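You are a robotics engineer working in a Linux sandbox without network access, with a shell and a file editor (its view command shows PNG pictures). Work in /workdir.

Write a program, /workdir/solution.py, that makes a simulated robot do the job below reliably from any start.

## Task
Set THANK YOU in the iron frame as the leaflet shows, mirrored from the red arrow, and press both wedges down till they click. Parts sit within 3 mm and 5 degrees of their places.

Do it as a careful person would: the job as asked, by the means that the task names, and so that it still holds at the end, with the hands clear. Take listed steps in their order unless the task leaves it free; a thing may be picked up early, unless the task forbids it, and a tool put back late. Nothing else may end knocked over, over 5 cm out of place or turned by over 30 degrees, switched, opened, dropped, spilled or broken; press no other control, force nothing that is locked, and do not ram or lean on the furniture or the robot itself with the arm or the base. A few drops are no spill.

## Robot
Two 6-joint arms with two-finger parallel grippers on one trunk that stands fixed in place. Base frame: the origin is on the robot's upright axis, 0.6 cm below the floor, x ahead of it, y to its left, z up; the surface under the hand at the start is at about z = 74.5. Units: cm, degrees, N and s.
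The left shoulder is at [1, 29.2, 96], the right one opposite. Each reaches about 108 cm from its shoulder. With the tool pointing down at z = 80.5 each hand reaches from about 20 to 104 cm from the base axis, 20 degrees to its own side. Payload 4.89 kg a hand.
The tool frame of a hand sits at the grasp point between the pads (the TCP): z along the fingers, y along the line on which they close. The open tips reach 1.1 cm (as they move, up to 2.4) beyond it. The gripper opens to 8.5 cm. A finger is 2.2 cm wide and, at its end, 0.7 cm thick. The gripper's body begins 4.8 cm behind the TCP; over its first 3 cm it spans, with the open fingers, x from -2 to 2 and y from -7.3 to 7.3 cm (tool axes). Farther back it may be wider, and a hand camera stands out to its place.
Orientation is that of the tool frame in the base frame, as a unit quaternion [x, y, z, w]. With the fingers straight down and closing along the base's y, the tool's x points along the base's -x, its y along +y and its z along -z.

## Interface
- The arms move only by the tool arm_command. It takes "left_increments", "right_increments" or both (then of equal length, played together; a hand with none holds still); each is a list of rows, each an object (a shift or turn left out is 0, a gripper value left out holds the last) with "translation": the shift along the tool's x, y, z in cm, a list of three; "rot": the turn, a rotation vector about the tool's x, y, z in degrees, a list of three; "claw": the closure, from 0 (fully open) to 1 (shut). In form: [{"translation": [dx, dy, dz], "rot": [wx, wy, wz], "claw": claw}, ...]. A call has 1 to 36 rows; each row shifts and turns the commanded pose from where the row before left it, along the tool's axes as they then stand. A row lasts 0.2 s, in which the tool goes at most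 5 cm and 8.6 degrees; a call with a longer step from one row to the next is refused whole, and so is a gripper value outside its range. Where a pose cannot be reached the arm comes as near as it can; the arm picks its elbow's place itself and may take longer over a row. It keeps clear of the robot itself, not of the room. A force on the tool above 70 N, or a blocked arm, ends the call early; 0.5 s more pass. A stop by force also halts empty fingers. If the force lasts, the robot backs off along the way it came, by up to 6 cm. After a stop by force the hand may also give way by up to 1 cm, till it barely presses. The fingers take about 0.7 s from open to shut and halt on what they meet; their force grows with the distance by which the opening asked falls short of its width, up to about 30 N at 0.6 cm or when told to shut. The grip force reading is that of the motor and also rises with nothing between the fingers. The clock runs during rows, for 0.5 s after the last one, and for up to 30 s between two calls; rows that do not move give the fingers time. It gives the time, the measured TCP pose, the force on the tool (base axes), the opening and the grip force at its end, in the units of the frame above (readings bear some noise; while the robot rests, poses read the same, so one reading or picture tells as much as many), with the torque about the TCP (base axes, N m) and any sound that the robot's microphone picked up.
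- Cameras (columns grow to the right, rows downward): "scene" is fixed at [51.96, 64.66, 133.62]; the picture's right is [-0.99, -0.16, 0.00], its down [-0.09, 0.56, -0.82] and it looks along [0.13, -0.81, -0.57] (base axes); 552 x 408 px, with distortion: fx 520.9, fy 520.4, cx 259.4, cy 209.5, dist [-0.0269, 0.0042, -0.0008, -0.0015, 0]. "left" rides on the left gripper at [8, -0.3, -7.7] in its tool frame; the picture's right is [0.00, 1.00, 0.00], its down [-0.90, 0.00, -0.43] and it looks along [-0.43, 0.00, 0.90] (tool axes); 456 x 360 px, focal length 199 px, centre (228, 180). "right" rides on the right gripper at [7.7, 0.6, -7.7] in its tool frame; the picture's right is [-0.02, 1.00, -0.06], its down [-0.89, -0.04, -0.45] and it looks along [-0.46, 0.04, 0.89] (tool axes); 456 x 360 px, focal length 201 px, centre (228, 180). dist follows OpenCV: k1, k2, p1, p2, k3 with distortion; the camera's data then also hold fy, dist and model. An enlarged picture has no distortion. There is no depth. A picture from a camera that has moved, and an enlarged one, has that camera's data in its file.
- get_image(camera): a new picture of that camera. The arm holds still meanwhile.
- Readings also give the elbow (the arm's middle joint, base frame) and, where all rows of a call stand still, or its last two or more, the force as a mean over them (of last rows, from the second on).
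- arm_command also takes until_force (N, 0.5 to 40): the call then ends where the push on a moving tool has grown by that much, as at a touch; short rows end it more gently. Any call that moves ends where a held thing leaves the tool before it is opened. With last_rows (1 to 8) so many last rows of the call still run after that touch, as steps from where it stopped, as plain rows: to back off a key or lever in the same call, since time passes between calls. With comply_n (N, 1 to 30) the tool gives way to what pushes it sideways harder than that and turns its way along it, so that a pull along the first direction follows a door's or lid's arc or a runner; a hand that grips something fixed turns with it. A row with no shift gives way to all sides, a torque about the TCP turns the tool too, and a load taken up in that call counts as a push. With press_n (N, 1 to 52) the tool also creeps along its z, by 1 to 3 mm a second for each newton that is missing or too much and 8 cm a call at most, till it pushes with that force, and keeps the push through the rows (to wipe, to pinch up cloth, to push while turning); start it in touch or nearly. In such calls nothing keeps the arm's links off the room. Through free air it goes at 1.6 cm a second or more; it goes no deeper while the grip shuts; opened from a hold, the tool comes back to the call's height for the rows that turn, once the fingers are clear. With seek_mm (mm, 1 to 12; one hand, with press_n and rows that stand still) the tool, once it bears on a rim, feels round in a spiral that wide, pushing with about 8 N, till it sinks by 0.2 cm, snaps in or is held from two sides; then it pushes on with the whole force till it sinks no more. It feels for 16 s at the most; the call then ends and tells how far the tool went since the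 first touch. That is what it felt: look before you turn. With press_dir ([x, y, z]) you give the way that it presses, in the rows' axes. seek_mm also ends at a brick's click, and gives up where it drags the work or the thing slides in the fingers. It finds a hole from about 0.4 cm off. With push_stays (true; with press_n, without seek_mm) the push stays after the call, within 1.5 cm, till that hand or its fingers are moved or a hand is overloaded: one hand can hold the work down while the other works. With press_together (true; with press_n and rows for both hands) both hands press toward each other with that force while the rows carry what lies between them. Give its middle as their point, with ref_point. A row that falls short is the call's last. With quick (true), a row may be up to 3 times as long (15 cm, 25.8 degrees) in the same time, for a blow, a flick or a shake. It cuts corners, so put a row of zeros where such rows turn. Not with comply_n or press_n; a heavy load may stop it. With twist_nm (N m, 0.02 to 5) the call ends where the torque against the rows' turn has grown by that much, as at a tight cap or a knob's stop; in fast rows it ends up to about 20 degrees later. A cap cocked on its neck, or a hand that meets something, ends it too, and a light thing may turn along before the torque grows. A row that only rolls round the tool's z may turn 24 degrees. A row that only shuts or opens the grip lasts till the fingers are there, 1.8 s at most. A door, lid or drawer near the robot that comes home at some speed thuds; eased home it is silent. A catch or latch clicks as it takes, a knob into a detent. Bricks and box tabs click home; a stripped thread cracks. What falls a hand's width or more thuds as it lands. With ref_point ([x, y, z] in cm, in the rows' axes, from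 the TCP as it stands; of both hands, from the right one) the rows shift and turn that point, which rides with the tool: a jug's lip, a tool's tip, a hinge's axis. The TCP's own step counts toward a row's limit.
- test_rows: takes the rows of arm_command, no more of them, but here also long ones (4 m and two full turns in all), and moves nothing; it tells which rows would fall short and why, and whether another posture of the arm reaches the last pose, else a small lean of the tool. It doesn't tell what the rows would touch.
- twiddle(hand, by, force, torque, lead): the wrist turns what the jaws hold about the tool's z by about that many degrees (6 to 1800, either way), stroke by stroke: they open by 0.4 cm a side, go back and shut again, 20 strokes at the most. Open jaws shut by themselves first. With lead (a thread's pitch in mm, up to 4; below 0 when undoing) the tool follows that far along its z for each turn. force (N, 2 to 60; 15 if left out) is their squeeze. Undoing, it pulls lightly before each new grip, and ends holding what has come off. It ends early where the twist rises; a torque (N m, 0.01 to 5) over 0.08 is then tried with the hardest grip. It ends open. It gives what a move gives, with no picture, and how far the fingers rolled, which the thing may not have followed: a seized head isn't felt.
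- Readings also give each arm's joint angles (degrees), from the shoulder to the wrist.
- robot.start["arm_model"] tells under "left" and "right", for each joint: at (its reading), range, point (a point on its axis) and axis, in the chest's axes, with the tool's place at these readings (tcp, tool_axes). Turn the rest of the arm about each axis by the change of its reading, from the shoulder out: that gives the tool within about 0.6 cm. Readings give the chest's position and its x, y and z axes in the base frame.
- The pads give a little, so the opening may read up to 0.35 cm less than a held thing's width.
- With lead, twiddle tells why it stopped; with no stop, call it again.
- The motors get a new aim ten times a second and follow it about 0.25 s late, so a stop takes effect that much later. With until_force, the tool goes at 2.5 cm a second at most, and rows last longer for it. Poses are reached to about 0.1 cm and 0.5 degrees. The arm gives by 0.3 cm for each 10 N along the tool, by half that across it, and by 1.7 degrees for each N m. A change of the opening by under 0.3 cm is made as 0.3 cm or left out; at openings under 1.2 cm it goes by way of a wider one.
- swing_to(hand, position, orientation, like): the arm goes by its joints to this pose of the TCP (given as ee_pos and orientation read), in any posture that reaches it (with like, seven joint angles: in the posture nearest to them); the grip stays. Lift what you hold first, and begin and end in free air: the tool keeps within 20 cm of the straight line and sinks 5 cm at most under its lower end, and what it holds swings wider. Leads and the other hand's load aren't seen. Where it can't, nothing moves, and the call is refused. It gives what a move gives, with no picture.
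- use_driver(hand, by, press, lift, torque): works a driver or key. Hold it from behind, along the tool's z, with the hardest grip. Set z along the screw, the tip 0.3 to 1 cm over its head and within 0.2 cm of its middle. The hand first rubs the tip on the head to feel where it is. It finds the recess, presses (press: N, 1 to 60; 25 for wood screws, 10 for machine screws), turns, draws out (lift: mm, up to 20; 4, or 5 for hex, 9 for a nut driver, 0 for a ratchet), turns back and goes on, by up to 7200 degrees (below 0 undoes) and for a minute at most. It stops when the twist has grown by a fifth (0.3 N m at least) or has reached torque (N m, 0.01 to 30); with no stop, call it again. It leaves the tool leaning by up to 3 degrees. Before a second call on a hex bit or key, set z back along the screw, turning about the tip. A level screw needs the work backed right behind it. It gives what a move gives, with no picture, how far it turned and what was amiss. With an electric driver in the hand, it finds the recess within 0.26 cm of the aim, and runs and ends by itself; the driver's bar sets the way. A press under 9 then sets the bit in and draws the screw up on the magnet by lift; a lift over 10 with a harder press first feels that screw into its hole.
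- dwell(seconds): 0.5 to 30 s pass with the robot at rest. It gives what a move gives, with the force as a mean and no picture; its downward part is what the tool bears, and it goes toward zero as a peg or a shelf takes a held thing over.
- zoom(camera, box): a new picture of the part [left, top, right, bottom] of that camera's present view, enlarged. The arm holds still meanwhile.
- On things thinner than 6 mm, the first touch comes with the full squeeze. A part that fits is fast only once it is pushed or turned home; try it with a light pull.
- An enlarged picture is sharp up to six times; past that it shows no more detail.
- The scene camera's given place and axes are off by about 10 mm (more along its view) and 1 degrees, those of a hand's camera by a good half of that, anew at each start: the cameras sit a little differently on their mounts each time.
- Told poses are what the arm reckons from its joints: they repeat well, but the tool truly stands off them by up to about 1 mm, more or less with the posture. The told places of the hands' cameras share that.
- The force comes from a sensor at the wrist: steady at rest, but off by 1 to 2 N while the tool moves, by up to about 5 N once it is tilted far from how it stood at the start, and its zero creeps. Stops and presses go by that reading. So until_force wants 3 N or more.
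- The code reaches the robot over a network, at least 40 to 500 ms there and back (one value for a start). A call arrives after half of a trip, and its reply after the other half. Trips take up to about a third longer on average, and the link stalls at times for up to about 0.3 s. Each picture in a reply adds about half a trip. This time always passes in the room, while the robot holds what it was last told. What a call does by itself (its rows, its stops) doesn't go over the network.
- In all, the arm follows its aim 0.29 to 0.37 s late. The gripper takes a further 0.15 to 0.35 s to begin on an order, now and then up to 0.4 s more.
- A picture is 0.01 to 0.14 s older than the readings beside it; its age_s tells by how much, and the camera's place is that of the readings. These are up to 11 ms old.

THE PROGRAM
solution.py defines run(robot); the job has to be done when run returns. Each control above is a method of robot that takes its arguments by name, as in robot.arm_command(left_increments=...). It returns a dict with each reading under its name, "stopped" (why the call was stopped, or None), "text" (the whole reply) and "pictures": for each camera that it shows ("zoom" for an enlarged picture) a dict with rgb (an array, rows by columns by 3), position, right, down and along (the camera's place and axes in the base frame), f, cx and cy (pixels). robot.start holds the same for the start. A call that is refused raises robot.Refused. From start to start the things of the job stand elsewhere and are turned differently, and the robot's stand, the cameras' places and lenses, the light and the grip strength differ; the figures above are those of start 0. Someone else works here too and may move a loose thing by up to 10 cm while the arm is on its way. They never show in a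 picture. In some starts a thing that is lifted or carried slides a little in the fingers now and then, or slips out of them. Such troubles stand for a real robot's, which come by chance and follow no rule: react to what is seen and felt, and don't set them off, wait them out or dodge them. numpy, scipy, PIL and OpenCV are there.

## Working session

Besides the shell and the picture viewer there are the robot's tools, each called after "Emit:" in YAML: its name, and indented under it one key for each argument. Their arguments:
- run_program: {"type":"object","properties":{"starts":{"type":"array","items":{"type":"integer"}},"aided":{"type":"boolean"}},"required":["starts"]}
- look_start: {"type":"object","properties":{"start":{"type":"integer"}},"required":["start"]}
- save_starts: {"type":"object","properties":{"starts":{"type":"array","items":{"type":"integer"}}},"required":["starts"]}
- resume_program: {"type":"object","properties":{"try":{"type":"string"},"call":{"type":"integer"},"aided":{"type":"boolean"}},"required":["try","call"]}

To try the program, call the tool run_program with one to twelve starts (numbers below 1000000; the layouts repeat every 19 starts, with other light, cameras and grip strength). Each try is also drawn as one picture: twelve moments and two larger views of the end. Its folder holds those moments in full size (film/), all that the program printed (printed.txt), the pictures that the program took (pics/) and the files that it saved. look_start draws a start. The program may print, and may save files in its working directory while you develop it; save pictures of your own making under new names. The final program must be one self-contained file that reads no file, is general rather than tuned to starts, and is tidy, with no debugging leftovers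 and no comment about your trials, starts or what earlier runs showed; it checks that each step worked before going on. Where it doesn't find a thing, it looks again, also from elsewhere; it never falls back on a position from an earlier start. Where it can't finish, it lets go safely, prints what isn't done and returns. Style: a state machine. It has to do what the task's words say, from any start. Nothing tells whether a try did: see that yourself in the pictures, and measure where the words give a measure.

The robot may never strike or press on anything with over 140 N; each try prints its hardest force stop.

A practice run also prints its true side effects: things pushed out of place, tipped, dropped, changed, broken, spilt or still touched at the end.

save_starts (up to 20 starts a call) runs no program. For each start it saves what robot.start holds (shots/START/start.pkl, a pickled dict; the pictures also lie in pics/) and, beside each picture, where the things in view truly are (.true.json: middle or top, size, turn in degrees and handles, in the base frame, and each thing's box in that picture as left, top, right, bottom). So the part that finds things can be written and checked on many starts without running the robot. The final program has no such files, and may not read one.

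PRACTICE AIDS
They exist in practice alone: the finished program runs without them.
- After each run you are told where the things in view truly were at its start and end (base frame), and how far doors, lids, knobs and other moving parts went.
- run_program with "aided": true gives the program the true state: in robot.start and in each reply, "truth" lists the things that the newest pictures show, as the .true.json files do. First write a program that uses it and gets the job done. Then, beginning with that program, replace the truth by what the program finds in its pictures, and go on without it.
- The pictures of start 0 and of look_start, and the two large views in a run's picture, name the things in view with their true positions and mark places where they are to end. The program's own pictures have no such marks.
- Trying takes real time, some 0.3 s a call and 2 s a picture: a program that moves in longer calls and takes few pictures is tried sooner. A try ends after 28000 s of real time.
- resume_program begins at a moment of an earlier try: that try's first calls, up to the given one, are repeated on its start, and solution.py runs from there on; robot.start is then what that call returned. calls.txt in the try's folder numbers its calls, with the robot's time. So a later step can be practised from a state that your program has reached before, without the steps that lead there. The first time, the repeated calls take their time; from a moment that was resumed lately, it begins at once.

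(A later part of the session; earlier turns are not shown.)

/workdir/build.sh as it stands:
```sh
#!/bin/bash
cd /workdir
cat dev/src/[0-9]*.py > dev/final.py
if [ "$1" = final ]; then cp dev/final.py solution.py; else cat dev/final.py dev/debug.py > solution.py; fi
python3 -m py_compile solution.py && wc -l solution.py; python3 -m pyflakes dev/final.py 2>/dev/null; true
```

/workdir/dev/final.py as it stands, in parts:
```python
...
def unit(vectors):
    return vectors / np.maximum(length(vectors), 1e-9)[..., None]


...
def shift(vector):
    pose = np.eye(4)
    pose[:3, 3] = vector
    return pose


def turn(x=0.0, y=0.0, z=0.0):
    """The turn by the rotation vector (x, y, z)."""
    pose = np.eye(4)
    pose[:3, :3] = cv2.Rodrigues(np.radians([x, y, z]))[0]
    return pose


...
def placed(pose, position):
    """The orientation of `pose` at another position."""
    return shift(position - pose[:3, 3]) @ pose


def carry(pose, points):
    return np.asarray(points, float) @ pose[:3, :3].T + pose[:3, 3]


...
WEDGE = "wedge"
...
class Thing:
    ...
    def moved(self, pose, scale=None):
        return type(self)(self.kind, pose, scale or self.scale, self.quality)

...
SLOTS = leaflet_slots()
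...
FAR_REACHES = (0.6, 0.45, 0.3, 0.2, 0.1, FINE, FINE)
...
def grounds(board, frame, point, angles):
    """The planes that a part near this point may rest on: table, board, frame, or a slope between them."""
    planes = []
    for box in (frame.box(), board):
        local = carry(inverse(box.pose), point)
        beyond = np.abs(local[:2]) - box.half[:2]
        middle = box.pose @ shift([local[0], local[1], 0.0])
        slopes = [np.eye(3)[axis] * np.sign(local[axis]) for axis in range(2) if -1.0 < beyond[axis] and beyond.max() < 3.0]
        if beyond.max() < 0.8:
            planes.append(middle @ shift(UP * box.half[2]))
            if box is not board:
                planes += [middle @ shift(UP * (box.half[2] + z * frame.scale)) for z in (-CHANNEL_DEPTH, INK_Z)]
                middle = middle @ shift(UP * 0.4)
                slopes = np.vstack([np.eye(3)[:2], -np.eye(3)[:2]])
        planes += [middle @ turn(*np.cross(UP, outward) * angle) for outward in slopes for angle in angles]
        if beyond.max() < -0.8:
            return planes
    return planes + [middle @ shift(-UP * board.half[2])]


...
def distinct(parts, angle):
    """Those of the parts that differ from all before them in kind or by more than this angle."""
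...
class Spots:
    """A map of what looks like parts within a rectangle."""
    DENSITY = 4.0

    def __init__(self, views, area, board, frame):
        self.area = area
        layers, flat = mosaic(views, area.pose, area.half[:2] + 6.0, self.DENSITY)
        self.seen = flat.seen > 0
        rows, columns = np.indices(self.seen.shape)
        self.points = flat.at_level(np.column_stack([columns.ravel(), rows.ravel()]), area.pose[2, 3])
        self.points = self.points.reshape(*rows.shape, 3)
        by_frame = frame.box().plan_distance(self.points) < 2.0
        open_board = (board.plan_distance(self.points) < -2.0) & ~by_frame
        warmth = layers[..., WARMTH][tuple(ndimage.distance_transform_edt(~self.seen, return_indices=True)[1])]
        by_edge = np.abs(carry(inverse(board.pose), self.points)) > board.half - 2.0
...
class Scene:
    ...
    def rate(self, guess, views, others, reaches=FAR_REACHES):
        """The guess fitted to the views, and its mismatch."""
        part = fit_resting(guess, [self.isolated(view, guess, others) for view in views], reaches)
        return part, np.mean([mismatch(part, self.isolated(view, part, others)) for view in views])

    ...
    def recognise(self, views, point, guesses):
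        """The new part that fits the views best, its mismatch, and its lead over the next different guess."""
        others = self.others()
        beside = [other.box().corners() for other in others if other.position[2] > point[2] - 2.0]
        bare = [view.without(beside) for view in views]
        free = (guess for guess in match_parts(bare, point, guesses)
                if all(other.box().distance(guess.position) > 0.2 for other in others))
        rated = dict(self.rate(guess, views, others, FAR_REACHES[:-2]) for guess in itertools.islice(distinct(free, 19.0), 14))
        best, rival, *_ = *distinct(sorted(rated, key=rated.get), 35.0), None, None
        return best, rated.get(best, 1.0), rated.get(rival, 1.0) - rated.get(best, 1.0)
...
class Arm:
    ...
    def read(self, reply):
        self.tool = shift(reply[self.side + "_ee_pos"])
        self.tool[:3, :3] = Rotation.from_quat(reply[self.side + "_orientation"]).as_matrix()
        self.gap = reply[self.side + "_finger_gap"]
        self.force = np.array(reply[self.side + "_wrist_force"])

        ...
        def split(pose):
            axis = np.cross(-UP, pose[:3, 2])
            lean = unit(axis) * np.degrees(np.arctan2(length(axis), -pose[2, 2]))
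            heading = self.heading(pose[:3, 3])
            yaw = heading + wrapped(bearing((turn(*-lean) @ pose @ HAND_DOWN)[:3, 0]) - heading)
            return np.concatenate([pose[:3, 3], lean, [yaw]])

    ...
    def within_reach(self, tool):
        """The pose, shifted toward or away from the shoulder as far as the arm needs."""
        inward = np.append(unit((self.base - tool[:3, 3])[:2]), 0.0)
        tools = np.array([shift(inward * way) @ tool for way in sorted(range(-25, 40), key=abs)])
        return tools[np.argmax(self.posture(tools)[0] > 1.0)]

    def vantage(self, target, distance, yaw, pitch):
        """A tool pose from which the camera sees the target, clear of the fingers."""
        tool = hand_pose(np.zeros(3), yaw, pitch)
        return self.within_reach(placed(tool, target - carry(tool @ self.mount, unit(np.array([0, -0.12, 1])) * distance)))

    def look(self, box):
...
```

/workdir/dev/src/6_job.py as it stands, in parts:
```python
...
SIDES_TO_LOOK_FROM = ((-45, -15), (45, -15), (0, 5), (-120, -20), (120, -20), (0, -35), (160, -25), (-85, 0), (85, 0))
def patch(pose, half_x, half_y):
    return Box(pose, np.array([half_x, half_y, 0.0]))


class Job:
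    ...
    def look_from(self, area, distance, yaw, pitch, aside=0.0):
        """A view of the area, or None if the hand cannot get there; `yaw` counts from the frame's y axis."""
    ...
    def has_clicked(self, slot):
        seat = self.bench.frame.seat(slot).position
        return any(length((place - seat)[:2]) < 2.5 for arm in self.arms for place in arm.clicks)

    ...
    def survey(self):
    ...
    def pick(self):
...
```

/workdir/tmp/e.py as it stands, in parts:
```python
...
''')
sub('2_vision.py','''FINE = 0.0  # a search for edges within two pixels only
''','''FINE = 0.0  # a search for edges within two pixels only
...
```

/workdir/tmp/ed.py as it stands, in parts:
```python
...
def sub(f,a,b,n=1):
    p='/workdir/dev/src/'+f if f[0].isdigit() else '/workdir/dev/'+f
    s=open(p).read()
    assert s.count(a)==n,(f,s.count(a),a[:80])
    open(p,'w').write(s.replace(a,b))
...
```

```bash
cd /workdir; cat dev/src/6_job.py; cat dev/debug.py
```

```text
# ------------------------------------------------------------------------------------------------
# The job

TABLE_Z = 74.5                    # roughly; only the first search for the frame goes by it
TOUCH = 4.0                       # force that counts as a touch
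PRESS_FORCES = (15.0, 25.0, 33.0, 40.0, 46.0, 52.0, 57.0, 61.0)
WEDGE_PROUD = 0.6                 # how high a wedge may stand before it is pressed
MOST_TRIES, MOST_SETBACKS = 12, 30
CALIBRATION_STATIONS = ((42, 0, -10), (24, 0, -15, 11), (24, 0, -15, -11), (30, -85, 0), (22, 0, 20), (22, 85, 0))
SIDES_TO_LOOK_FROM = ((-45, -15), (45, -15), (0, 5), (-120, -20), (120, -20), (0, -35), (160, -25), (-85, 0), (85, 0))


def patch(pose, half_x, half_y):
    return Box(pose, np.array([half_x, half_y, 0.0]))


class Job:
    """The state machine. Each state is a method that returns the next one, or None at the end."""

    def __init__(self, robot):
        self.arms = [Arm(robot, "right"), Arm(robot, "left")]
        self.bench = Bench(self.arms)
        self.plan = None
        self.holding = False
        self.doubt = None       # a place where things are not as they were thought to be
        self.proofread = False  # whether the frame was inspected since its last change
        self.pressed = set()    # the wedges' slots that need no more pressing
        self.tries = Counter()

    def run(self):
        state = self.find_frame
        while state:
            try:
                state = state()
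            except (Setback, *UNUSABLE_PICTURE) as setback:
                print(f"Setback in {state.__name__}: {setback}")
                if state == self.finish:
                    return
                state = self.finish if self.exhausted("setbacks", MOST_SETBACKS + 3) else self.recover

    def exhausted(self, what, most):
        self.tries[what] += 1
        return self.tries[what] > most

    # -- Moving and looking

    def held(self):
        return self.plan.part.moved(self.arm.tool @ inverse(self.plan.grasp)) if self.holding else None

    def travel(self, goal, gap=None):
        route = self.bench.route(self.arm, goal, self.held())
        if route is None:
            raise Setback(f"the {self.arm.side} hand has no clear way")
        self.arm.move(*route, gap=gap)

    def use(self, arm):
        """Makes this arm the working one (None: neither), and rests the other."""
        for other in sorted(self.arms, key=lambda other: other is not self.arm):
            if other is not arm and length(other.position - other.rest[:3, 3]) > 1.0:
                self.arm = other
                self.travel(other.rest)
        self.arm = arm or self.arm

    def arm_for(self, point):
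        if self.holding:
            return self.arm
        return min(self.arms, key=lambda arm: length(point - arm.base) - 10.0 * (arm is self.arm))

    def look_from(self, area, distance, yaw, pitch, aside=0.0):
        """A view of the area, or None if the hand cannot get there; `yaw` counts from the frame's y axis."""
        frame = self.bench.frame
        target = area.pose[:3, 3] + aside * frame.pose[:3, 0]
        tool = self.arm.vantage(target, distance, bearing(frame.pose[:3, 1]) + yaw, pitch)
        route = self.bench.route(self.arm, tool, self.held())
        if route is None:
            return None
        try:
            self.arm.move(*route, gap=None if self.holding else FULL_GAP)
        except OutOfReach:
            return None
        return self.arm.look(area).without([self.held().box().corners()] if self.holding else [])

    def views_of(self, area, distance, pitch, spread=35.0):
        self.use(self.arm_for(area.pose[:3, 3]))
        views = (self.look_from(area, distance, yaw, pitch) for yaw in (-spread, spread, 0.0))
        views = list(itertools.islice(filter(None, views), 2))
        if len(views) < 2:
            raise Setback("there is no place to look from")
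        return views

    def track_frame(self, views, search=True):
        """Measures where the frame is now; with `search`, also if it was moved far."""
        bench, last = self.bench, self.bench.frame

        def fitted(guess):
            parts = bench.loose + [guess.seat(slot) for slot in bench.filled] + [self.held()] * self.holding
            covers = [part.box().corners() for part in parts]
            return fit(guess, [view.without(covers) for view in views], FAR_REACHES, RESTING_POSE)

        frame = fitted(last)
        if search and frame.quality < 0.85:
            yaws = bearing(last.pose[:3, 0]) + np.arange(-60.0, 61.0, 4.0)
            moved = fitted(match_frame(views[0], last.position, 13.0, yaws, [last.scale]))
            frame = moved if moved.quality > frame.quality + 0.08 else frame
        if frame.quality < 0.6:
            raise Setback("the frame is not where it was")
        bench.frame = frame

    def measure_grasp(self, view):
        """Measures how the part sits between the fingers now."""
        tool, part = self.arm.tool, self.held()
        if abs(self.arm.gap - self.plan.width) > 0.4:
            raise Setback(f"the {part.kind} has slipped")
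        rated, others = {}, self.bench.others()
        slides = itertools.product((0.0, -20.0, 20.0), (0.0, -0.6, 0.6), (0.0, 0.6), [SLID_POSE])
        for pitch, x, z, freedom in [(0.0, 0.0, 0.0, HELD_POSE), *slides]:
            guess = part.moved(placed(turn(*tool[:3, 1] * pitch) @ part.pose, part.position + tool[:3, :3] @ (x, 0.0, z)))
            found = fit(guess, [self.bench.isolated(view, guess, others)], FAR_REACHES, freedom, tool[:3, :3])
            rated[found] = mismatch(found, self.bench.isolated(view, found, others))
            if rated[found] < GOOD_MATCH and found.quality > 0.75:
                break
        found = min(rated, key=rated.get)
        if rated[found] > FAIR_MATCH:
            self.arm.failures.append((self.plan.goal @ self.plan.grasp, 1.5))
            raise Setback(f"the part in the hand does not look like the {part.kind}")
        self.plan = self.plan._replace(grasp=inverse(found.pose) @ tool)

    def identify(self, point):
        """Looks at a spot from more and more sides, until it is clear which part lies there, and how."""
        bench, scale = self.bench, self.bench.frame.scale
        planes = grounds(bench.board, bench.frame, point, [EDGE_SLOPE])
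        usual = [*resting_guesses(WIDTHS, UPRIGHT, planes, scale), *resting_guesses([WEDGE], TOPPLED, planes, scale)]
        planes = grounds(bench.board, bench.frame, point, [EDGE_SLOPE, STEEP_SLOPE])
        self.use(self.arm_for(point))
        views, part, wrong = [], None, 1.0
        for view in filter(None, (self.look_from(patch(shift(point), 4.5, 4.5), 26.0, *side) for side in SIDES_TO_LOOK_FROM)):
            views.append(view)
            if len(views) < 2:
                continue
            part, wrong, lead = bench.recognise(views, point, usual)
            if wrong > GOOD_MATCH:
                fallen = resting_guesses(bench.missing(), UPRIGHT + TOPPLED, planes, scale)
                part, wrong, lead = bench.recognise(views, point, filter(None, [part, *fallen]))
            if (wrong < GOOD_MATCH and lead > CLEAR_LEAD) or wrong > 2 * FAIR_MATCH or len(views) == 5:
                break
        return part if wrong < FAIR_MATCH and part.quality > 0.2 else None

    def take_stock(self, views, area):
        """Brings the list of loose parts up to date within the area."""
        bench = self.bench
        views = [view.without([bench.leaflet.corners()[1::2]]) for view in views]
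        spots = Spots(views, area, bench.board, bench.frame)
        bench.loose = [part for part in bench.loose if not spots.lacks(part)]
        blanks = list(bench.blanks)
        while True:
            covers = [part.box().grown(0.4).corners() for part in bench.others()]
            spots = Spots([view.without(covers) for view in views], area, bench.board, bench.frame)
            points = [point for point in spots.middles() if all(length(point - blank) > 2.5 for blank in blanks)]
            if not points:
                bench.blanks = [blank for blank in blanks if bench.board.plan_distance(blank) > 4.0]
                return
            point = min(points, key=lambda point: length(point - self.arm.base))
            if part := self.identify(point):
                bench.loose.append(part)
            else:
                blanks.append(point)

    def over_board(self, point):
        """The board's axes at the height of the parts' middles, over this point."""
        board = self.bench.board
        return placed(board.pose, np.append(point[:2], board.pose[2, 3] + 1.6))

    def has_clicked(self, slot):
        seat = self.bench.frame.seat(slot).position
        return any(length((place - seat)[:2]) < 2.5 for arm in self.arms for place in arm.clicks)

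    def let_go(self, play):
        """Opens the fingers a little and draws the hand back."""
        self.arm.open_to(self.arm.gap + play)
        self.holding = False
        self.arm.move(self.arm.aim @ shift(-UP * HOVER), step=1.5)

    # -- States

    def find_frame(self):
        for arm, x, y in ((self.arms[0], 48, -12), (self.arms[1], 48, 12), (self.arms[0], 40, -40), (self.arms[1], 40, 40)):
            self.use(arm)
            arm.move(hand_pose([x, y, 113.0], 0.0, 5.0), gap=FULL_GAP)
            ahead = np.array([x + 17.0, y, TABLE_Z + 2.0])
            guess = match_frame(arm.look(patch(shift(ahead), 30.0, 55.0)), ahead, (25.0, 42.0), range(0, 180, 6), [1.0])
            if guess.quality < 0.3:
                continue
            arm.move(arm.vantage(guess.position, 40.0, arm.heading(guess.position), 5.0))
            view = arm.look(patch(guess.pose, 14.0, 10.5))
            frame = fit_frame_afresh(view, guess)
            self.bench.frame = turned_to_arrow(view, frame) if frame.quality > 0.5 else None
            if self.bench.frame:
                return self.calibrate
        raise Setback("the frame with its red arrow is not to be seen")

    def calibrate(self):
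        """Views of the frame from several places tell its size and how each camera sits on its hand."""
        bench = self.bench
        for index, arm in enumerate(sorted(self.arms, key=lambda arm: length(arm.base - bench.frame.position))):
            self.use(arm)
            arm.offset, sightings = np.eye(4), []
            area = patch(bench.frame.pose, 12.5, 8.5)
            for view in filter(None, (self.look_from(area, *station) for station in CALIBRATION_STATIONS)):
                frame = fit_frame_afresh(view, bench.frame)
                if frame.quality > 0.7:
                    sightings.append((view, frame))
            if len(sightings) < 5:
                raise Setback("the frame is not where it was")
            arm.offset, bench.frame, misses = solve_hand_eye(sightings, scale_known=index > 0)
            if misses.max() > 0.4:
                raise Setback("the views of the frame disagree")
            arm.white = np.median([iron_colour(*sighting) for sighting in sightings], axis=0)
        return self.survey

    def survey(self):
        bench = self.bench
        areas = [patch(bench.frame.pose @ shift([x, 0.0, 0.0]), 19.0, 22.0) for x in (-27.0, 0.0, 27.0)]
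        near, middle, far = areas[::-1 if self.arm.side == "right" else 1]
        views = self.views_of(near, 40.0, -8.0) + self.views_of(middle, 40.0, -8.0)
        behind = patch(bench.frame.pose @ shift([0.0, 24.0, 9.0]) @ turn(x=90.0 - LEAFLET_LEAN), 34.0, 18.0)
        leaflet_views = self.views_of(behind, 42.0, -30.0, spread=20.0)
        views += self.views_of(far, 40.0, -8.0)
        self.track_frame(self.views_of(patch(bench.frame.pose, 22.0, 18.0), 36.0, -8.0))
        bench.board = find_board(views, bench.frame)
        bench.leaflet = bench.board and find_leaflet(leaflet_views, bench.board)
        if bench.leaflet is None:
            raise Setback("the board or the leaflet is not to be seen")
        self.take_stock(views, patch(self.over_board(bench.board.pose[:3, 3]), *bench.board.half[:2] + 4.0))
        return self.choose

    def choose(self):
        """Decides on the next step, in the leaflet's order."""
        bench = self.bench
        if any(slot.kind == WEDGE and slot not in self.pressed for slot in bench.filled):
            return self.press
        slot = next((slot for slot in SLOTS if slot not in bench.filled), None)
        if not self.proofread and (slot is None or (slot.kind == WEDGE and not self.pressed)):
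            return self.inspect
        if slot is None:
            return self.finish
        for part in bench.loose:
            if bench.is_seated(part, slot, WEDGE_PROUD * (slot.kind == WEDGE)):
                bench.forget(part)
                bench.filled.append(slot)
                return self.choose
        if self.exhausted(slot, MOST_TRIES) or self.tries["setbacks"] > MOST_SETBACKS:
            return self.finish
        parts = [part for part in bench.loose if part.kind == slot.kind]
        if not parts:
            return self.search if self.proofread else self.inspect
        self.plan = bench.next_move(parts, slot)
        if self.plan is None:
            self.doubt = parts[0].position
            raise Setback(f"there is no way to take the {slot.kind}")
        return self.pick

    def search(self):
        """Looks over the board and its surroundings until the next part turns up."""
        bench = self.bench
        kind = next(slot.kind for slot in SLOTS if slot not in bench.filled)
        if self.exhausted(("search", kind), 3):
            return self.finish
        if self.tries["search", kind] > 1:
            bench.loose, bench.blanks = [], []
        for x, y in itertools.product((-1.0, 0.0, 1.0), (-0.9, 0.9)):
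            middle = self.over_board(carry(bench.board.pose, bench.board.half * (x, y, 0.0)))
            self.take_stock(self.views_of(patch(middle, 23.0, 21.0), 42.0, -12.0), patch(middle, 19.0, 16.0))
            if self.tries["search", kind] == 1 and any(part.kind == kind for part in bench.loose):
                break
        return self.choose

    def pick(self):
        bench, (_, arm, known, grasp, width, _, _) = self.bench, self.plan
        self.use(arm)
        self.doubt = known.position
        self.travel(known.pose @ grasp @ shift(-UP * HOVER), gap=width + PICK_PLAY)
        part = bench.confirm(known, [arm.look(patch(shift(known.position), 4.0, 4.0))])
        if part is None or length(part.position - known.position) > 0.6:
            arm.failures.append((known.pose @ grasp, 1.5))
            raise Setback(f"the {known.kind} does not lie as it did")
        tool = part.pose @ grasp
        arm.move(tool @ shift(-UP * 2.6), step=1.5)
        touched = arm.feel(tool[:3, 3] - arm.position, TOUCH + 1.0, step=0.25)
        if not touched or length(tool[:3, 3] - arm.position) < 0.3:
            arm.open_to(0.0)
        extent = np.ptp(part.box().corners() @ tool[:3, 1])
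        if arm.claw < 1.0 or not width - 0.35 < arm.gap < extent + 0.35:
< truncated lines 296-343 >
...f):
        """Lowers the part into its channel, short of its neighbour, and slides it up to that."""
        bench, arm, slot = self.bench, self.arm, self.plan.slot
        depth = CHANNEL_DEPTH * bench.frame.scale
        short, clear = (0.12, 0.9) if slot.kind == WEDGE else (0.55, 0.35)

        def entry():
            return shift(bench.frame.pose[:3, :3] @ (-short, 0.0, depth + clear)) @ self.seat() @ self.plan.grasp

        def height():
            return self.held().position[2] - bench.frame.position[2]

        def measure_channel():
            self.track_frame([arm.look(Box(self.held().pose, np.array([5.0, 5.0, 1.3])))], search=False)

        arm.move(self.over_seat(), shift(UP * 1.6) @ entry())
        drop = bench.drop_heights((self.seat() @ self.plan.grasp)[None], self.plan.width)[0]
        if not arm.feel(-UP * 1.6, 2 * TOUCH, step=0.4):
            measure_channel()
            arm.settle(entry())
            for force in (TOUCH, 2 * TOUCH):
                if height() > depth - 0.2:
                    arm.feel(-UP * (height() - drop), force, step=0.1)
            if height() > depth - 0.2:
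                arm.seek(TOUCH + 2.0)
                arm.move(shift(UP * max(drop - height(), 0.05)) @ arm.aim)
                measure_channel()
        if height() > depth - 0.2:
            self.tries["insert", slot] += 1
            if self.tries["insert", slot] % 3 == 0:
                raise Setback(f"the {slot.kind} does not enter its channel")
            arm.move(shift(UP * 1.6) @ entry(), self.over_seat(), step=1.5)
            return self.bring
        along = bench.frame.pose[:3, 0]
        for _ in range(3):
            if (way := along @ (self.seat()[:3, 3] - self.held().position)) > 0.1:
                arm.feel(along * (way + PLAY), TOUCH + 1.0, step=0.1)
        if height() > drop + 0.2:
            arm.feel(-UP * (height() - drop), TOUCH, step=0.1)
        self.let_go(RELEASE_PLAY)
        return self.check_seat

    def check_seat(self):
        bench, slot = self.bench, self.plan.slot
        seat = bench.frame.seat(slot)
        view, proud = self.arm.look(patch(seat.pose, 4.5, 4.0)), WEDGE_PROUD * (slot.kind == WEDGE)
        parts = (bench.confirm(seat.moved(shift(UP * rise) @ seat.pose), [view]) for rise in sorted({0.0, proud}))
        if not any(part and bench.is_seated(part, slot, proud) for part in parts):
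            raise Setback(f"the {slot.kind} does not seem to sit in its place")
        bench.filled.append(slot)
        self.doubt = None
        return self.choose

    def press(self):
        """Presses a wedge home with the shut fingers, harder and harder until it clicks."""
        bench = self.bench
        slot = next(slot for slot in bench.filled if slot.kind == WEDGE and slot not in self.pressed)
        if self.exhausted(("press", slot), 3):
            self.pressed.add(slot)
            return self.choose
        self.use(self.arm_for(bench.frame.seat(slot).position))
        arm, self.doubt, self.proofread = self.arm, bench.frame.seat(slot).position, False

        def over_wedge(rise):
            point = bench.frame.seat(slot).world([-0.45, 0.0, 1.1]) + UP * (tip_reach(0.0) + rise)
            tools = [hand_pose(point, bearing(bench.frame.pose[:3, 0]) + yaw) for yaw in (0, 180)]
            return max(tools, key=lambda tool: tool[:3, 0] @ arm.tool[:3, 0])

        self.travel(over_wedge(4.0), gap=0.0)
        self.track_frame([arm.look(patch(bench.frame.pose, 13.0, 9.0))])
        arm.move(over_wedge(4.0), over_wedge(WEDGE_PROUD + 0.6), step=2.0)
        if not arm.feel(-UP * (WEDGE_PROUD + 1.1), TOUCH):
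            raise Setback("the fingers find no wedge to press")
        touch = arm.aim
        for force in PRESS_FORCES:
            arm.push(force)
            if self.has_clicked(slot):
                self.pressed.add(slot)
                break
        arm.move(touch, over_wedge(5.0), step=1.0)
        if slot not in self.pressed:
            raise Setback("the wedge did not click")
        return self.choose

    def inspect(self):
        """Checks all that is in the frame; what is amiss, and all after it in its row, counts as loose again."""
        bench = self.bench

        def sits(slot, views):
            part = bench.confirm(bench.frame.seat(slot), views)
            return part and bench.is_seated(part, slot)

        self.track_frame(views := self.views_of(patch(bench.frame.pose, 11.5, 8.0), 30.0, -8.0))
        for slot in bench.filled:
            seat = bench.frame.seat(slot)
            if sits(slot, views) or sits(slot, self.views_of(patch(seat.pose, 4.5, 4.5), 24.0, -15.0, spread=70.0)):
                continue
            if stray := self.identify(seat.world(UP * (INK_Z + 1.2))):
                bench.loose.append(stray)
                return self.choose
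            undone = [other for other in bench.filled if other.y == slot.y and other.x <= slot.x]
            bench.filled = [other for other in bench.filled if other not in undone]
            if self.pressed.intersection(undone):
                return self.finish
            bench.loose += map(bench.frame.seat, undone)
            self.doubt = seat.position
            raise Setback(f"the {slot.kind} does not seem to sit in its place")
        self.proofread = True
        return self.choose

    def recover(self):
        """Gets the hand clear, looks again where something went wrong, and frees the hand."""
        bench, arm = self.bench, self.arm
        arm.aim = arm.tool
        if bench.leaflet is None:
            return self.finish if self.exhausted("starts", 3) else self.find_frame
        places = [] if self.doubt is None else [self.doubt]
        if self.holding:
            arm.command([arm.aim] * 4)
            if arm.gap < EMPTY_GAP:
                places.append(self.held().position)
                self.holding = False
        self.get_clear()
        self.track_frame(self.views_of(patch(bench.frame.pose, 22.0, 18.0), 36.0, -8.0))
        for place, part in itertools.product(places, bench.loose):
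            in_frame = bench.frame.box().plan_distance(part.position) < 0
            if length((part.position - place)[:2]) < (SAME_PLACE if in_frame else 5.0):
                bench.forget(part)
        for place in places:
            middle = self.over_board(place)
            self.take_stock(self.views_of(patch(middle, 18.0, 18.0), 38.0, -12.0), patch(middle, 13.0, 13.0))
        self.doubt = None
        if not self.holding:
            return self.choose
        self.plan = self.plan._replace(width=arm.gap)
        plan = bench.plan_set_down(self.plan)
        if plan is None:
            return self.finish
        self.plan = plan
        return self.set_down

    def get_clear(self):
        """Lifts the hand out from among the parts, letting go of whatever it was not meant to hold."""
        arm = self.arm
        rise = self.bench.frame.position[2] + 7.0 - arm.position[2]
        if rise > 2.0 and not self.holding:
            arm.open_to(arm.gap + RELEASE_PLAY * (arm.claw == 1.0))
            arm.move(arm.aim @ shift(-UP * 2.0), step=1.0)
        if rise > 0.0:
            arm.move(arm.within_reach(shift(UP * rise) @ arm.aim), step=1.5)

    def finish(self):
        """Tells what is done, lets go of anything that is still held, and takes the hands away."""
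        undone = [f"the {slot.kind} is not in its place" for slot in SLOTS if slot not in self.bench.filled]
        undone += ["a wedge has not clicked" for slot in self.bench.filled if slot.kind == WEDGE and not self.has_clicked(slot)]
        print("Not done: " + "; ".join(undone) if undone else "THANK YOU is set, and both wedges have clicked.")
        if self.holding:
            self.arm.feel(-UP * (self.held().position[2] - self.bench.board.pose[2, 3]), TOUCH, step=0.3)
            self.let_go(PICK_PLAY)
        if self.bench.leaflet is not None:
            self.get_clear()
        self.use(None)


def run(robot):
    Job(robot).run()


# ---- development instrumentation
import pickle, sys, time, os, traceback
MOST_SETBACKS = 12; FAULTS = 3
np.set_printoptions(suppress=True, linewidth=200, precision=2)
_LOG = []; CASES = []
def log(*a):
    _LOG[0].write(' '.join(('%.3f' % x if isinstance(x, (float, np.floating)) else str(x)) for x in a) + '\n'); _LOG[0].flush()
class Recorder:
    def __init__(s, robot): s.r, s.Refused, s.start, s.calls, s.t, s.pics = robot, robot.Refused, robot.start, [], 0, 0
    def __getattr__(s, n):
        def f(**k):
            try: r = getattr(s.r, n)(**k)
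            except s.Refused as e: s.calls.append((n, k, str(e))); raise
            s.t = r.get('t', s.t); s.pics += n == 'zoom'
            s.calls.append((n, k, {**r, 'pictures': {c: {a: b for a, b in p.items() if a != 'rgb'} for c, p in r['pictures'].items()}}))
            extra = {a: b for a, b in r.items() if not a.startswith(('left', 'right', 'chest')) and a not in ('t', 'text', 'pictures', 'truth') and 'joints allow' not in a and b}
            if 'press_n' in k: h = 'left' if 'left_increments' in k else 'right'; log('      press', k['press_n'], r[h + '_ee_pos'], r[h + '_wrist_force'])
            if time.process_time() > 420: raise RuntimeError('too long')
            if extra and 'as much as was asked' not in str(extra): log('      #%d' % len(s.calls), str(extra)[:110])
            return r
        return f
def instrument(job, rec):
    G = globals()
    def wrap(obj, name, after=None, before=None):
        orig = obj[name] if isinstance(obj, dict) else getattr(obj, name)
        def f(*a, **k):
            if before: before(*a, **k)
            r = orig(*a, **k)
            if after: after(r, *a, **k)
            return r
        f.__name__ = name
        if isinstance(obj, dict): obj[name] = f
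        else: setattr(obj, name, f)
    for n in 'find_frame calibrate survey search pick set_down bring insert check_seat press inspect recover finish'.split():
        def b(n=n):
            p = job.plan; S['state'] = n
            log('[%s] #%d t=%.0f pic=%d cpu=%.0f' % (n, len(rec.calls), rec.t, rec.pics, time.process_time()), *((p.part.kind, p.arm.side, p.cost, 'slot' if p.slot else 'STOP', p.part.position, p.grasp[:3, 3], turn_vector(inverse(HAND_DOWN) @ p.grasp)) if n == 'pick' else ()))
        wrap(job, n, before=b)
    def mm(r, part, view):
        c = sys._getframe(2).f_code.co_name
        names = [f.name for f in traceback.extract_stack(limit=9)]
        if 'recognise' in names: c = 'recognise'
        else:
            log('    mismatch', c, part.kind, float(r), 'q', float(part.quality), 'pic', rec.pics, 'in frame', carry(inverse(job.bench.frame.pose), part.position))
        if 'HOOK' in G: G['HOOK'](c, part, view, r, rec.pics)
    wrap(G, 'mismatch', mm)
    wrap(job.bench, 'recognise', lambda r, v, p, g: r[0] and log('    recognise', len(v), r[0].kind, float(r[1]), float(r[2]), r[0].position, 'tilt %.0f' % tilt(r[0].pose), 'pic', rec.pics))
    wrap(G, 'solve_hand_eye', lambda r, *a, **k: log('    handeye', r[0][:3, 3], turn_vector(r[0]), r[1].position, float(bearing(r[1].pose[:3, 0])), float(r[1].scale * 19.5), r[2] * 10))
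    S = {}
    wrap(job, 'track_frame', lambda r, *a, **k: log('    frame q', float(job.bench.frame.quality), 'moved', carry(inverse(S['f'].pose), job.bench.frame.position), float(turn_vector(inverse(S['f'].pose) @ job.bench.frame.pose)[2]), 'pic', rec.pics), lambda *a, **k: S.update(f=job.bench.frame))
    def grasp(r, *a, **k):
        a, b = inverse(S['g']), inverse(job.plan.grasp)
        log('    grasp change', b[:3, 3] - a[:3, 3], turn_vector(b @ inverse(a)), 'gap %.2f/%.2f' % (job.arm.gap, job.plan.width))
    wrap(job, 'measure_grasp', grasp, lambda *a, **k: S.update(g=job.plan.grasp))
    def seated(r, part, slot, *a):
        if part.kind == slot.kind:
            e = min((inverse(t) @ part.pose for t in job.bench.frame.seat(slot).twins()), key=lambda e: -e[0, 0])
            if length(e[:3, 3]) < 3: log('    seated', part.kind, r, e[:3, 3], turn_vector(e))
    wrap(job.bench, 'is_seated', seated)
    for arm in job.arms:
        def rel(arm=arm): return carry(inverse(job.seat()), job.held().position) if job.holding and job.plan.slot else ''
        wrap(arm, 'feel', lambda r, way, *a, arm=arm, rel=rel, **k: log('    feel', r, 'way %.2f went %.2f' % (length(way), length(arm.position - S['p'])), 'F', arm.force, rel()), lambda *a, arm=arm, **k: S.update(p=arm.position.copy()))
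        wrap(arm, 'settle', lambda r, goal, arm=arm: log('    settle', len(rec.calls) - S['n'], (inverse(goal) @ arm.tool)[:3, 3], turn_vector(inverse(goal) @ arm.tool)), lambda g: S.update(n=len(rec.calls)))
    def plain(t): return t and (t.kind, t.pose, t.scale)
    def pk(v): return dict(n=S[id(v.rgb)], pose=v.pose, f=v.f, centre=v.centre, white=v.white, seen=np.packbits(v.seen))
    for arm in job.arms: wrap(arm, 'look', lambda v, box: S.update({id(v.rgb): rec.pics}))
    def case(c, views, **k):
        b = job.bench
        CASES.append(dict(c=c, by=S.get('state'), views=[pk(v) for v in views], frame=plain(b.frame), loose=[plain(p) for p in b.loose], filled=[SLOTS.index(s) for s in b.filled],
                          board=b.board and tuple(b.board), leaflet=b.leaflet and tuple(b.leaflet), tool=job.arm.tool, gap=job.arm.gap, held=plain(job.held()), **k))
    wrap(job, 'track_frame', before=lambda v, **k: case('track', v))
    wrap(job, 'measure_grasp', before=lambda v, *a, **k: case('grasp', [v]))
    wrap(job, 'take_stock', before=lambda v, area: case('stock', v, area=tuple(area)))
    wrap(job.bench, 'confirm', before=lambda p, v: case('confirm', v, part=plain(p)))
    wrap(job.bench, 'recognise', before=lambda v, p, g: case('recognise', v, point=p))
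    wrap(G, 'fit_frame_afresh', before=lambda v, g: case('afresh', [v], guess=plain(g)))
    if FAULTS:
        rng = np.random.default_rng(int(abs(rec.start['pictures']['left']['position'][0] * 1e4))); todo = set(rng.choice(range(1, 11), FAULTS, replace=False))
        def drop():
            k = SLOTS.index(job.plan.slot)
            if k not in todo: return
            todo.discard(k); arm = job.arm; T = job.over_seat()
            p = job.bench.frame.world([rng.uniform(-12, 12), rng.uniform(-7.5, 7.5), 0])
            job.travel(arm.within_reach(placed(T, np.append(p[:2], T[2, 3]))))
            arm.open_to(arm.gap + 1.0); arm.open_to(0.0)
            raise Setback('TEST DROP at %s' % carry(inverse(job.bench.frame.pose), p))
        wrap(job, 'bring', before=drop)
    G['print'] = lambda *a: (sys.stdout.write(' '.join(map(str, a))[:150] + '\n'), log('PRINT', *a))
def run(robot, name='log.txt'):
    _LOG[:] = [open(name, 'w')]
    rec = Recorder(robot); job = Job(rec); instrument(job, rec); globals()['JOB'] = job
    try: job.run()
    finally:
        if name == 'log.txt': pickle.dump((robot.start, rec.calls), open('record.pkl', 'wb')); pickle.dump(CASES, open('cases.pkl', 'wb'))
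```

```bash
cd /workdir; sed -n 290,350p dev/src/6_job.py; cat tmp/ed.py; ./build.sh final; awk 'length>120{print FILENAME": "FNR": "length}' dev/src/*.py
python3 - <<'E'
import ast,re
src=open('/workdir/dev/final.py').read()
t=ast.parse(src)
names=set()
for n in ast.walk(t):
    if isinstance(n,(ast.FunctionDef,ast.ClassDef)): names.add(n.name)
for n in t.body:
    if isinstance(n,ast.Assign):
        for x in ast.walk(n):
            if isinstance(x,ast.Name) and isinstance(x.ctx,ast.Store): names.add(x.id)
    if isinstance(n,(ast.Import,ast.ImportFrom)):
        for a in n.names: names.add((a.asname or a.name).split('.')[0])
for n in ast.walk(t):
    if isinstance(n,ast.Attribute) and isinstance(n.ctx,ast.Store): names.add(n.attr)
print([n for n in sorted(names) if len(re.findall(r'\b'+n+r'\b',src))<2])
for f in ast.walk(t):
    if isinstance(f,ast.FunctionDef):
        st={x.id for x in ast.walk(f) if isinstance(x,ast.Name) and isinstance(x.ctx,ast.Store)}|{a.arg for a in f.args.args}
        ld={x.id for x in ast.walk(f) if isinstance(x,ast.Name) and isinstance(x.ctx,ast.Load)}
        if st-ld-{'_','self'}: print(f.name, st-ld-{'_','self'})
E
```

```text
        arm.move(tool @ shift(-UP * 2.6), step=1.5)
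        touched = arm.feel(tool[:3, 3] - arm.position, TOUCH + 1.0, step=0.25)
        if not touched or length(tool[:3, 3] - arm.position) < 0.3:
            arm.open_to(0.0)
        extent = np.ptp(part.box().corners() @ tool[:3, 1])
        if arm.claw < 1.0 or not width - 0.35 < arm.gap < extent + 0.35:
            arm.failures.append((tool, 1.5))
            raise Setback(f"the fingers did not get hold of the {part.kind}")
        bench.forget(known)
        self.plan = self.plan._replace(part=part, grasp=inverse(part.pose) @ arm.tool, width=arm.gap)
        self.holding, self.proofread = True, False
        arm.move(bench.carried(part) @ grasp, step=1.5)
        return self.bring if self.plan.slot else self.set_down

    def set_down(self):
        """Puts the part on the board, from where it can be taken in a better way or by the other hand."""
        bench, (_, arm, part, grasp, _, goal, _) = self.bench, self.plan
        self.doubt = goal[:3, 3]
        self.travel(bench.carried(part.moved(goal)) @ grasp)
        with contextlib.suppress(Setback):
            self.measure_grasp(arm.look(self.held().box().grown(0.7)))
        if arm.gap < EMPTY_GAP:
            raise Setback(f"the {part.kind} has slipped out")
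        arm.move(shift(UP * 3.0) @ goal @ self.plan.grasp, step=1.5)
        if arm.feel(-UP * 2.2, TOUCH + 1.0, step=0.3):
            raise Setback(f"the {part.kind} met something over the board")
        arm.feel(-UP * 1.1, TOUCH, step=0.1)
        bench.loose.append(part.moved(goal))
        self.let_go(PICK_PLAY)
        return self.choose

    def seat(self):
        """The pose that the held part is to have in the frame."""
        twins = self.bench.frame.seat(self.plan.slot).twins()
        return max(twins, key=lambda twin: twin[:3, 0] @ self.plan.goal[:3, 0])

    def over_seat(self):
        return self.bench.carried(self.plan.part.moved(self.seat())) @ self.plan.grasp

    def bring(self):
        """Carries the part to an end of its row, and sees there how it is held and how the frame lies."""
        bench, arm = self.bench, self.arm
        along, tool = bench.frame.pose[:3, 0], self.over_seat()
        end = -(FRAME_HALF[0] + 0.7) * np.sign(along @ tool[:3, 0])
        self.travel(arm.within_reach(shift(along * (end - self.plan.slot.x) * bench.frame.scale) @ tool))
        self.doubt = self.seat()[:3, 3]
        self.measure_grasp(arm.look(self.held().box().grown(0.7)))
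        self.track_frame([arm.look(patch(bench.frame.pose, 13.0, 9.0))])
        costs = bench.grasp_costs(self.plan.part, self.seat(), only(self.plan), in_frame=True, margin=0.0)
        if np.isinf(costs[self.arms.index(arm), 0]):
            raise Setback(f"the {self.plan.part.kind} cannot be put in as it is held")
        return self.insert

    def insert(self):
        """Lowers the part into its channel, short of its neighbour, and slides it up to that."""
        bench, arm, slot = self.bench, self.arm, self.plan.slot
        depth = CHANNEL_DEPTH * bench.frame.scale
        short, clear = (0.12, 0.9) if slot.kind == WEDGE else (0.55, 0.35)

        def entry():
            return shift(bench.frame.pose[:3, :3] @ (-short, 0.0, depth + clear)) @ self.seat() @ self.plan.grasp
import re,sys
def sub(f,a,b,n=1):
    p='/workdir/dev/src/'+f if f[0].isdigit() else '/workdir/dev/'+f
    s=open(p).read()
    assert s.count(a)==n,(f,s.count(a),a[:80])
    open(p,'w').write(s.replace(a,b))
def between(f,a,b,new):
    p='/workdir/dev/src/'+f if f[0].isdigit() else '/workdir/dev/'+f
    s=open(p).read()
    assert s.count(a)==1,(f,s.count(a),a)
    i=s.index(a); j=s.index(b,i+len(a)) if b else len(s)
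    open(p,'w').write(s[:i]+new+s[j:])
1769 solution.py
dev/src/3_scene.py: 75: 124
dev/src/3_scene.py: 253: 127
dev/src/4_arm.py: 210: 123
dev/src/6_job.py: 120: 122
dev/src/6_job.py: 139: 126
dev/src/6_job.py: 189: 124
dev/src/6_job.py: 497: 128
[]
```

```bash
cd /workdir; python3 - <<'E'
exec(open('tmp/ed.py').read())
for f in ('2_vision.py','4_arm.py'):
    p='dev/src/'+f; s=open(p).read(); open(p,'w').write('\n\n'+s.lstrip('\n'))
sub('3_scene.py','''        slopes = [np.eye(3)[axis] * np.sign(local[axis]) for axis in range(2) if -1.0 < beyond[axis] and beyond.max() < 3.0]
''','''        slopes = [np.eye(3)[axis] * np.sign(local[axis]) for axis in range(2)
                  if -1.0 < beyond[axis] and beyond.max() < 3.0]
''')
sub('3_scene.py','''        rated = dict(self.rate(guess, views, others, FAR_REACHES[:-2]) for guess in itertools.islice(distinct(free, 19.0), 14))
''','''        likeliest = itertools.islice(distinct(free, 19.0), 14)
        rated = dict(self.rate(guess, views, others, FAR_REACHES[:-2]) for guess in likeliest)
''')
sub('3_scene.py','''    """A map of what looks like parts within a rectangle."""
''','''    """A map of what looks like parts within a rectangle.

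    That is what is yellow near the frame, what is not green on the open board, and elsewhere what is
    warmer in colour than the ground, taken as the median along the board's edges.
    """
''')
sub('4_arm.py','''        return self.within_reach(placed(tool, target - carry(tool @ self.mount, unit(np.array([0, -0.12, 1])) * distance)))
''','''        sight = carry(tool @ self.mount, unit(np.array([0.0, -0.12, 1.0])) * distance)
        return self.within_reach(placed(tool, target - sight))
''')
sub('6_job.py','''            guess = part.moved(placed(turn(*tool[:3, 1] * pitch) @ part.pose, part.position + tool[:3, :3] @ (x, 0.0, z)))
''','''            position = part.position + tool[:3, :3] @ (x, 0.0, z)
            guess = part.moved(placed(turn(*tool[:3, 1] * pitch) @ part.pose, position))
''')
sub('6_job.py','''        views, part, wrong = [], None, 1.0
        for view in filter(None, (self.look_from(patch(shift(point), 4.5, 4.5), 26.0, *side) for side in SIDES_TO_LOOK_FROM)):
''','''        area, views, part, wrong = patch(shift(point), 4.5, 4.5), [], None, 1.0
        for view in filter(None, (self.look_from(area, 26.0, *side) for side in SIDES_TO_LOOK_FROM)):
''')
sub('6_job.py','''        for arm, x, y in ((self.arms[0], 48, -12), (self.arms[1], 48, 12), (self.arms[0], 40, -40), (self.arms[1], 40, 40)):
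''','''        """Looks down on the table from one place after another until the frame with its arrow shows."""
        right, left = self.arms
        for arm, x, y in ((right, 48, -12), (left, 48, 12), (right, 40, -40), (left, 40, 40)):
''')
sub('6_job.py','''        undone = [f"the {slot.kind} is not in its place" for slot in SLOTS if slot not in self.bench.filled]
        undone += ["a wedge has not clicked" for slot in self.bench.filled if slot.kind == WEDGE and not self.has_clicked(slot)]
''','''        filled = self.bench.filled
        undone = [f"the {slot.kind} is not in its place" for slot in SLOTS if slot not in filled]
        undone += ["a wedge has not clicked" for slot in filled if slot.kind == WEDGE and not self.has_clicked(slot)]
''')
sub('6_job.py','''    def survey(self):
''','''    def survey(self):
        """Finds the board, the leaflet that the hands have to keep off, and the loose parts."""
''')
sub('6_job.py','''    def pick(self):
''','''    def pick(self):
        """Checks that the part still lies as it did, grips it and lifts it."""
''')
E
./build.sh final; awk 'length>120{print FILENAME": "FNR": "length}' solution.py; cp dev/final.py dev/versions/v030.py; grep -n "FAULTS\|open(\|pickle\|truth" solution.py
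```

```text
1786 solution.py
```

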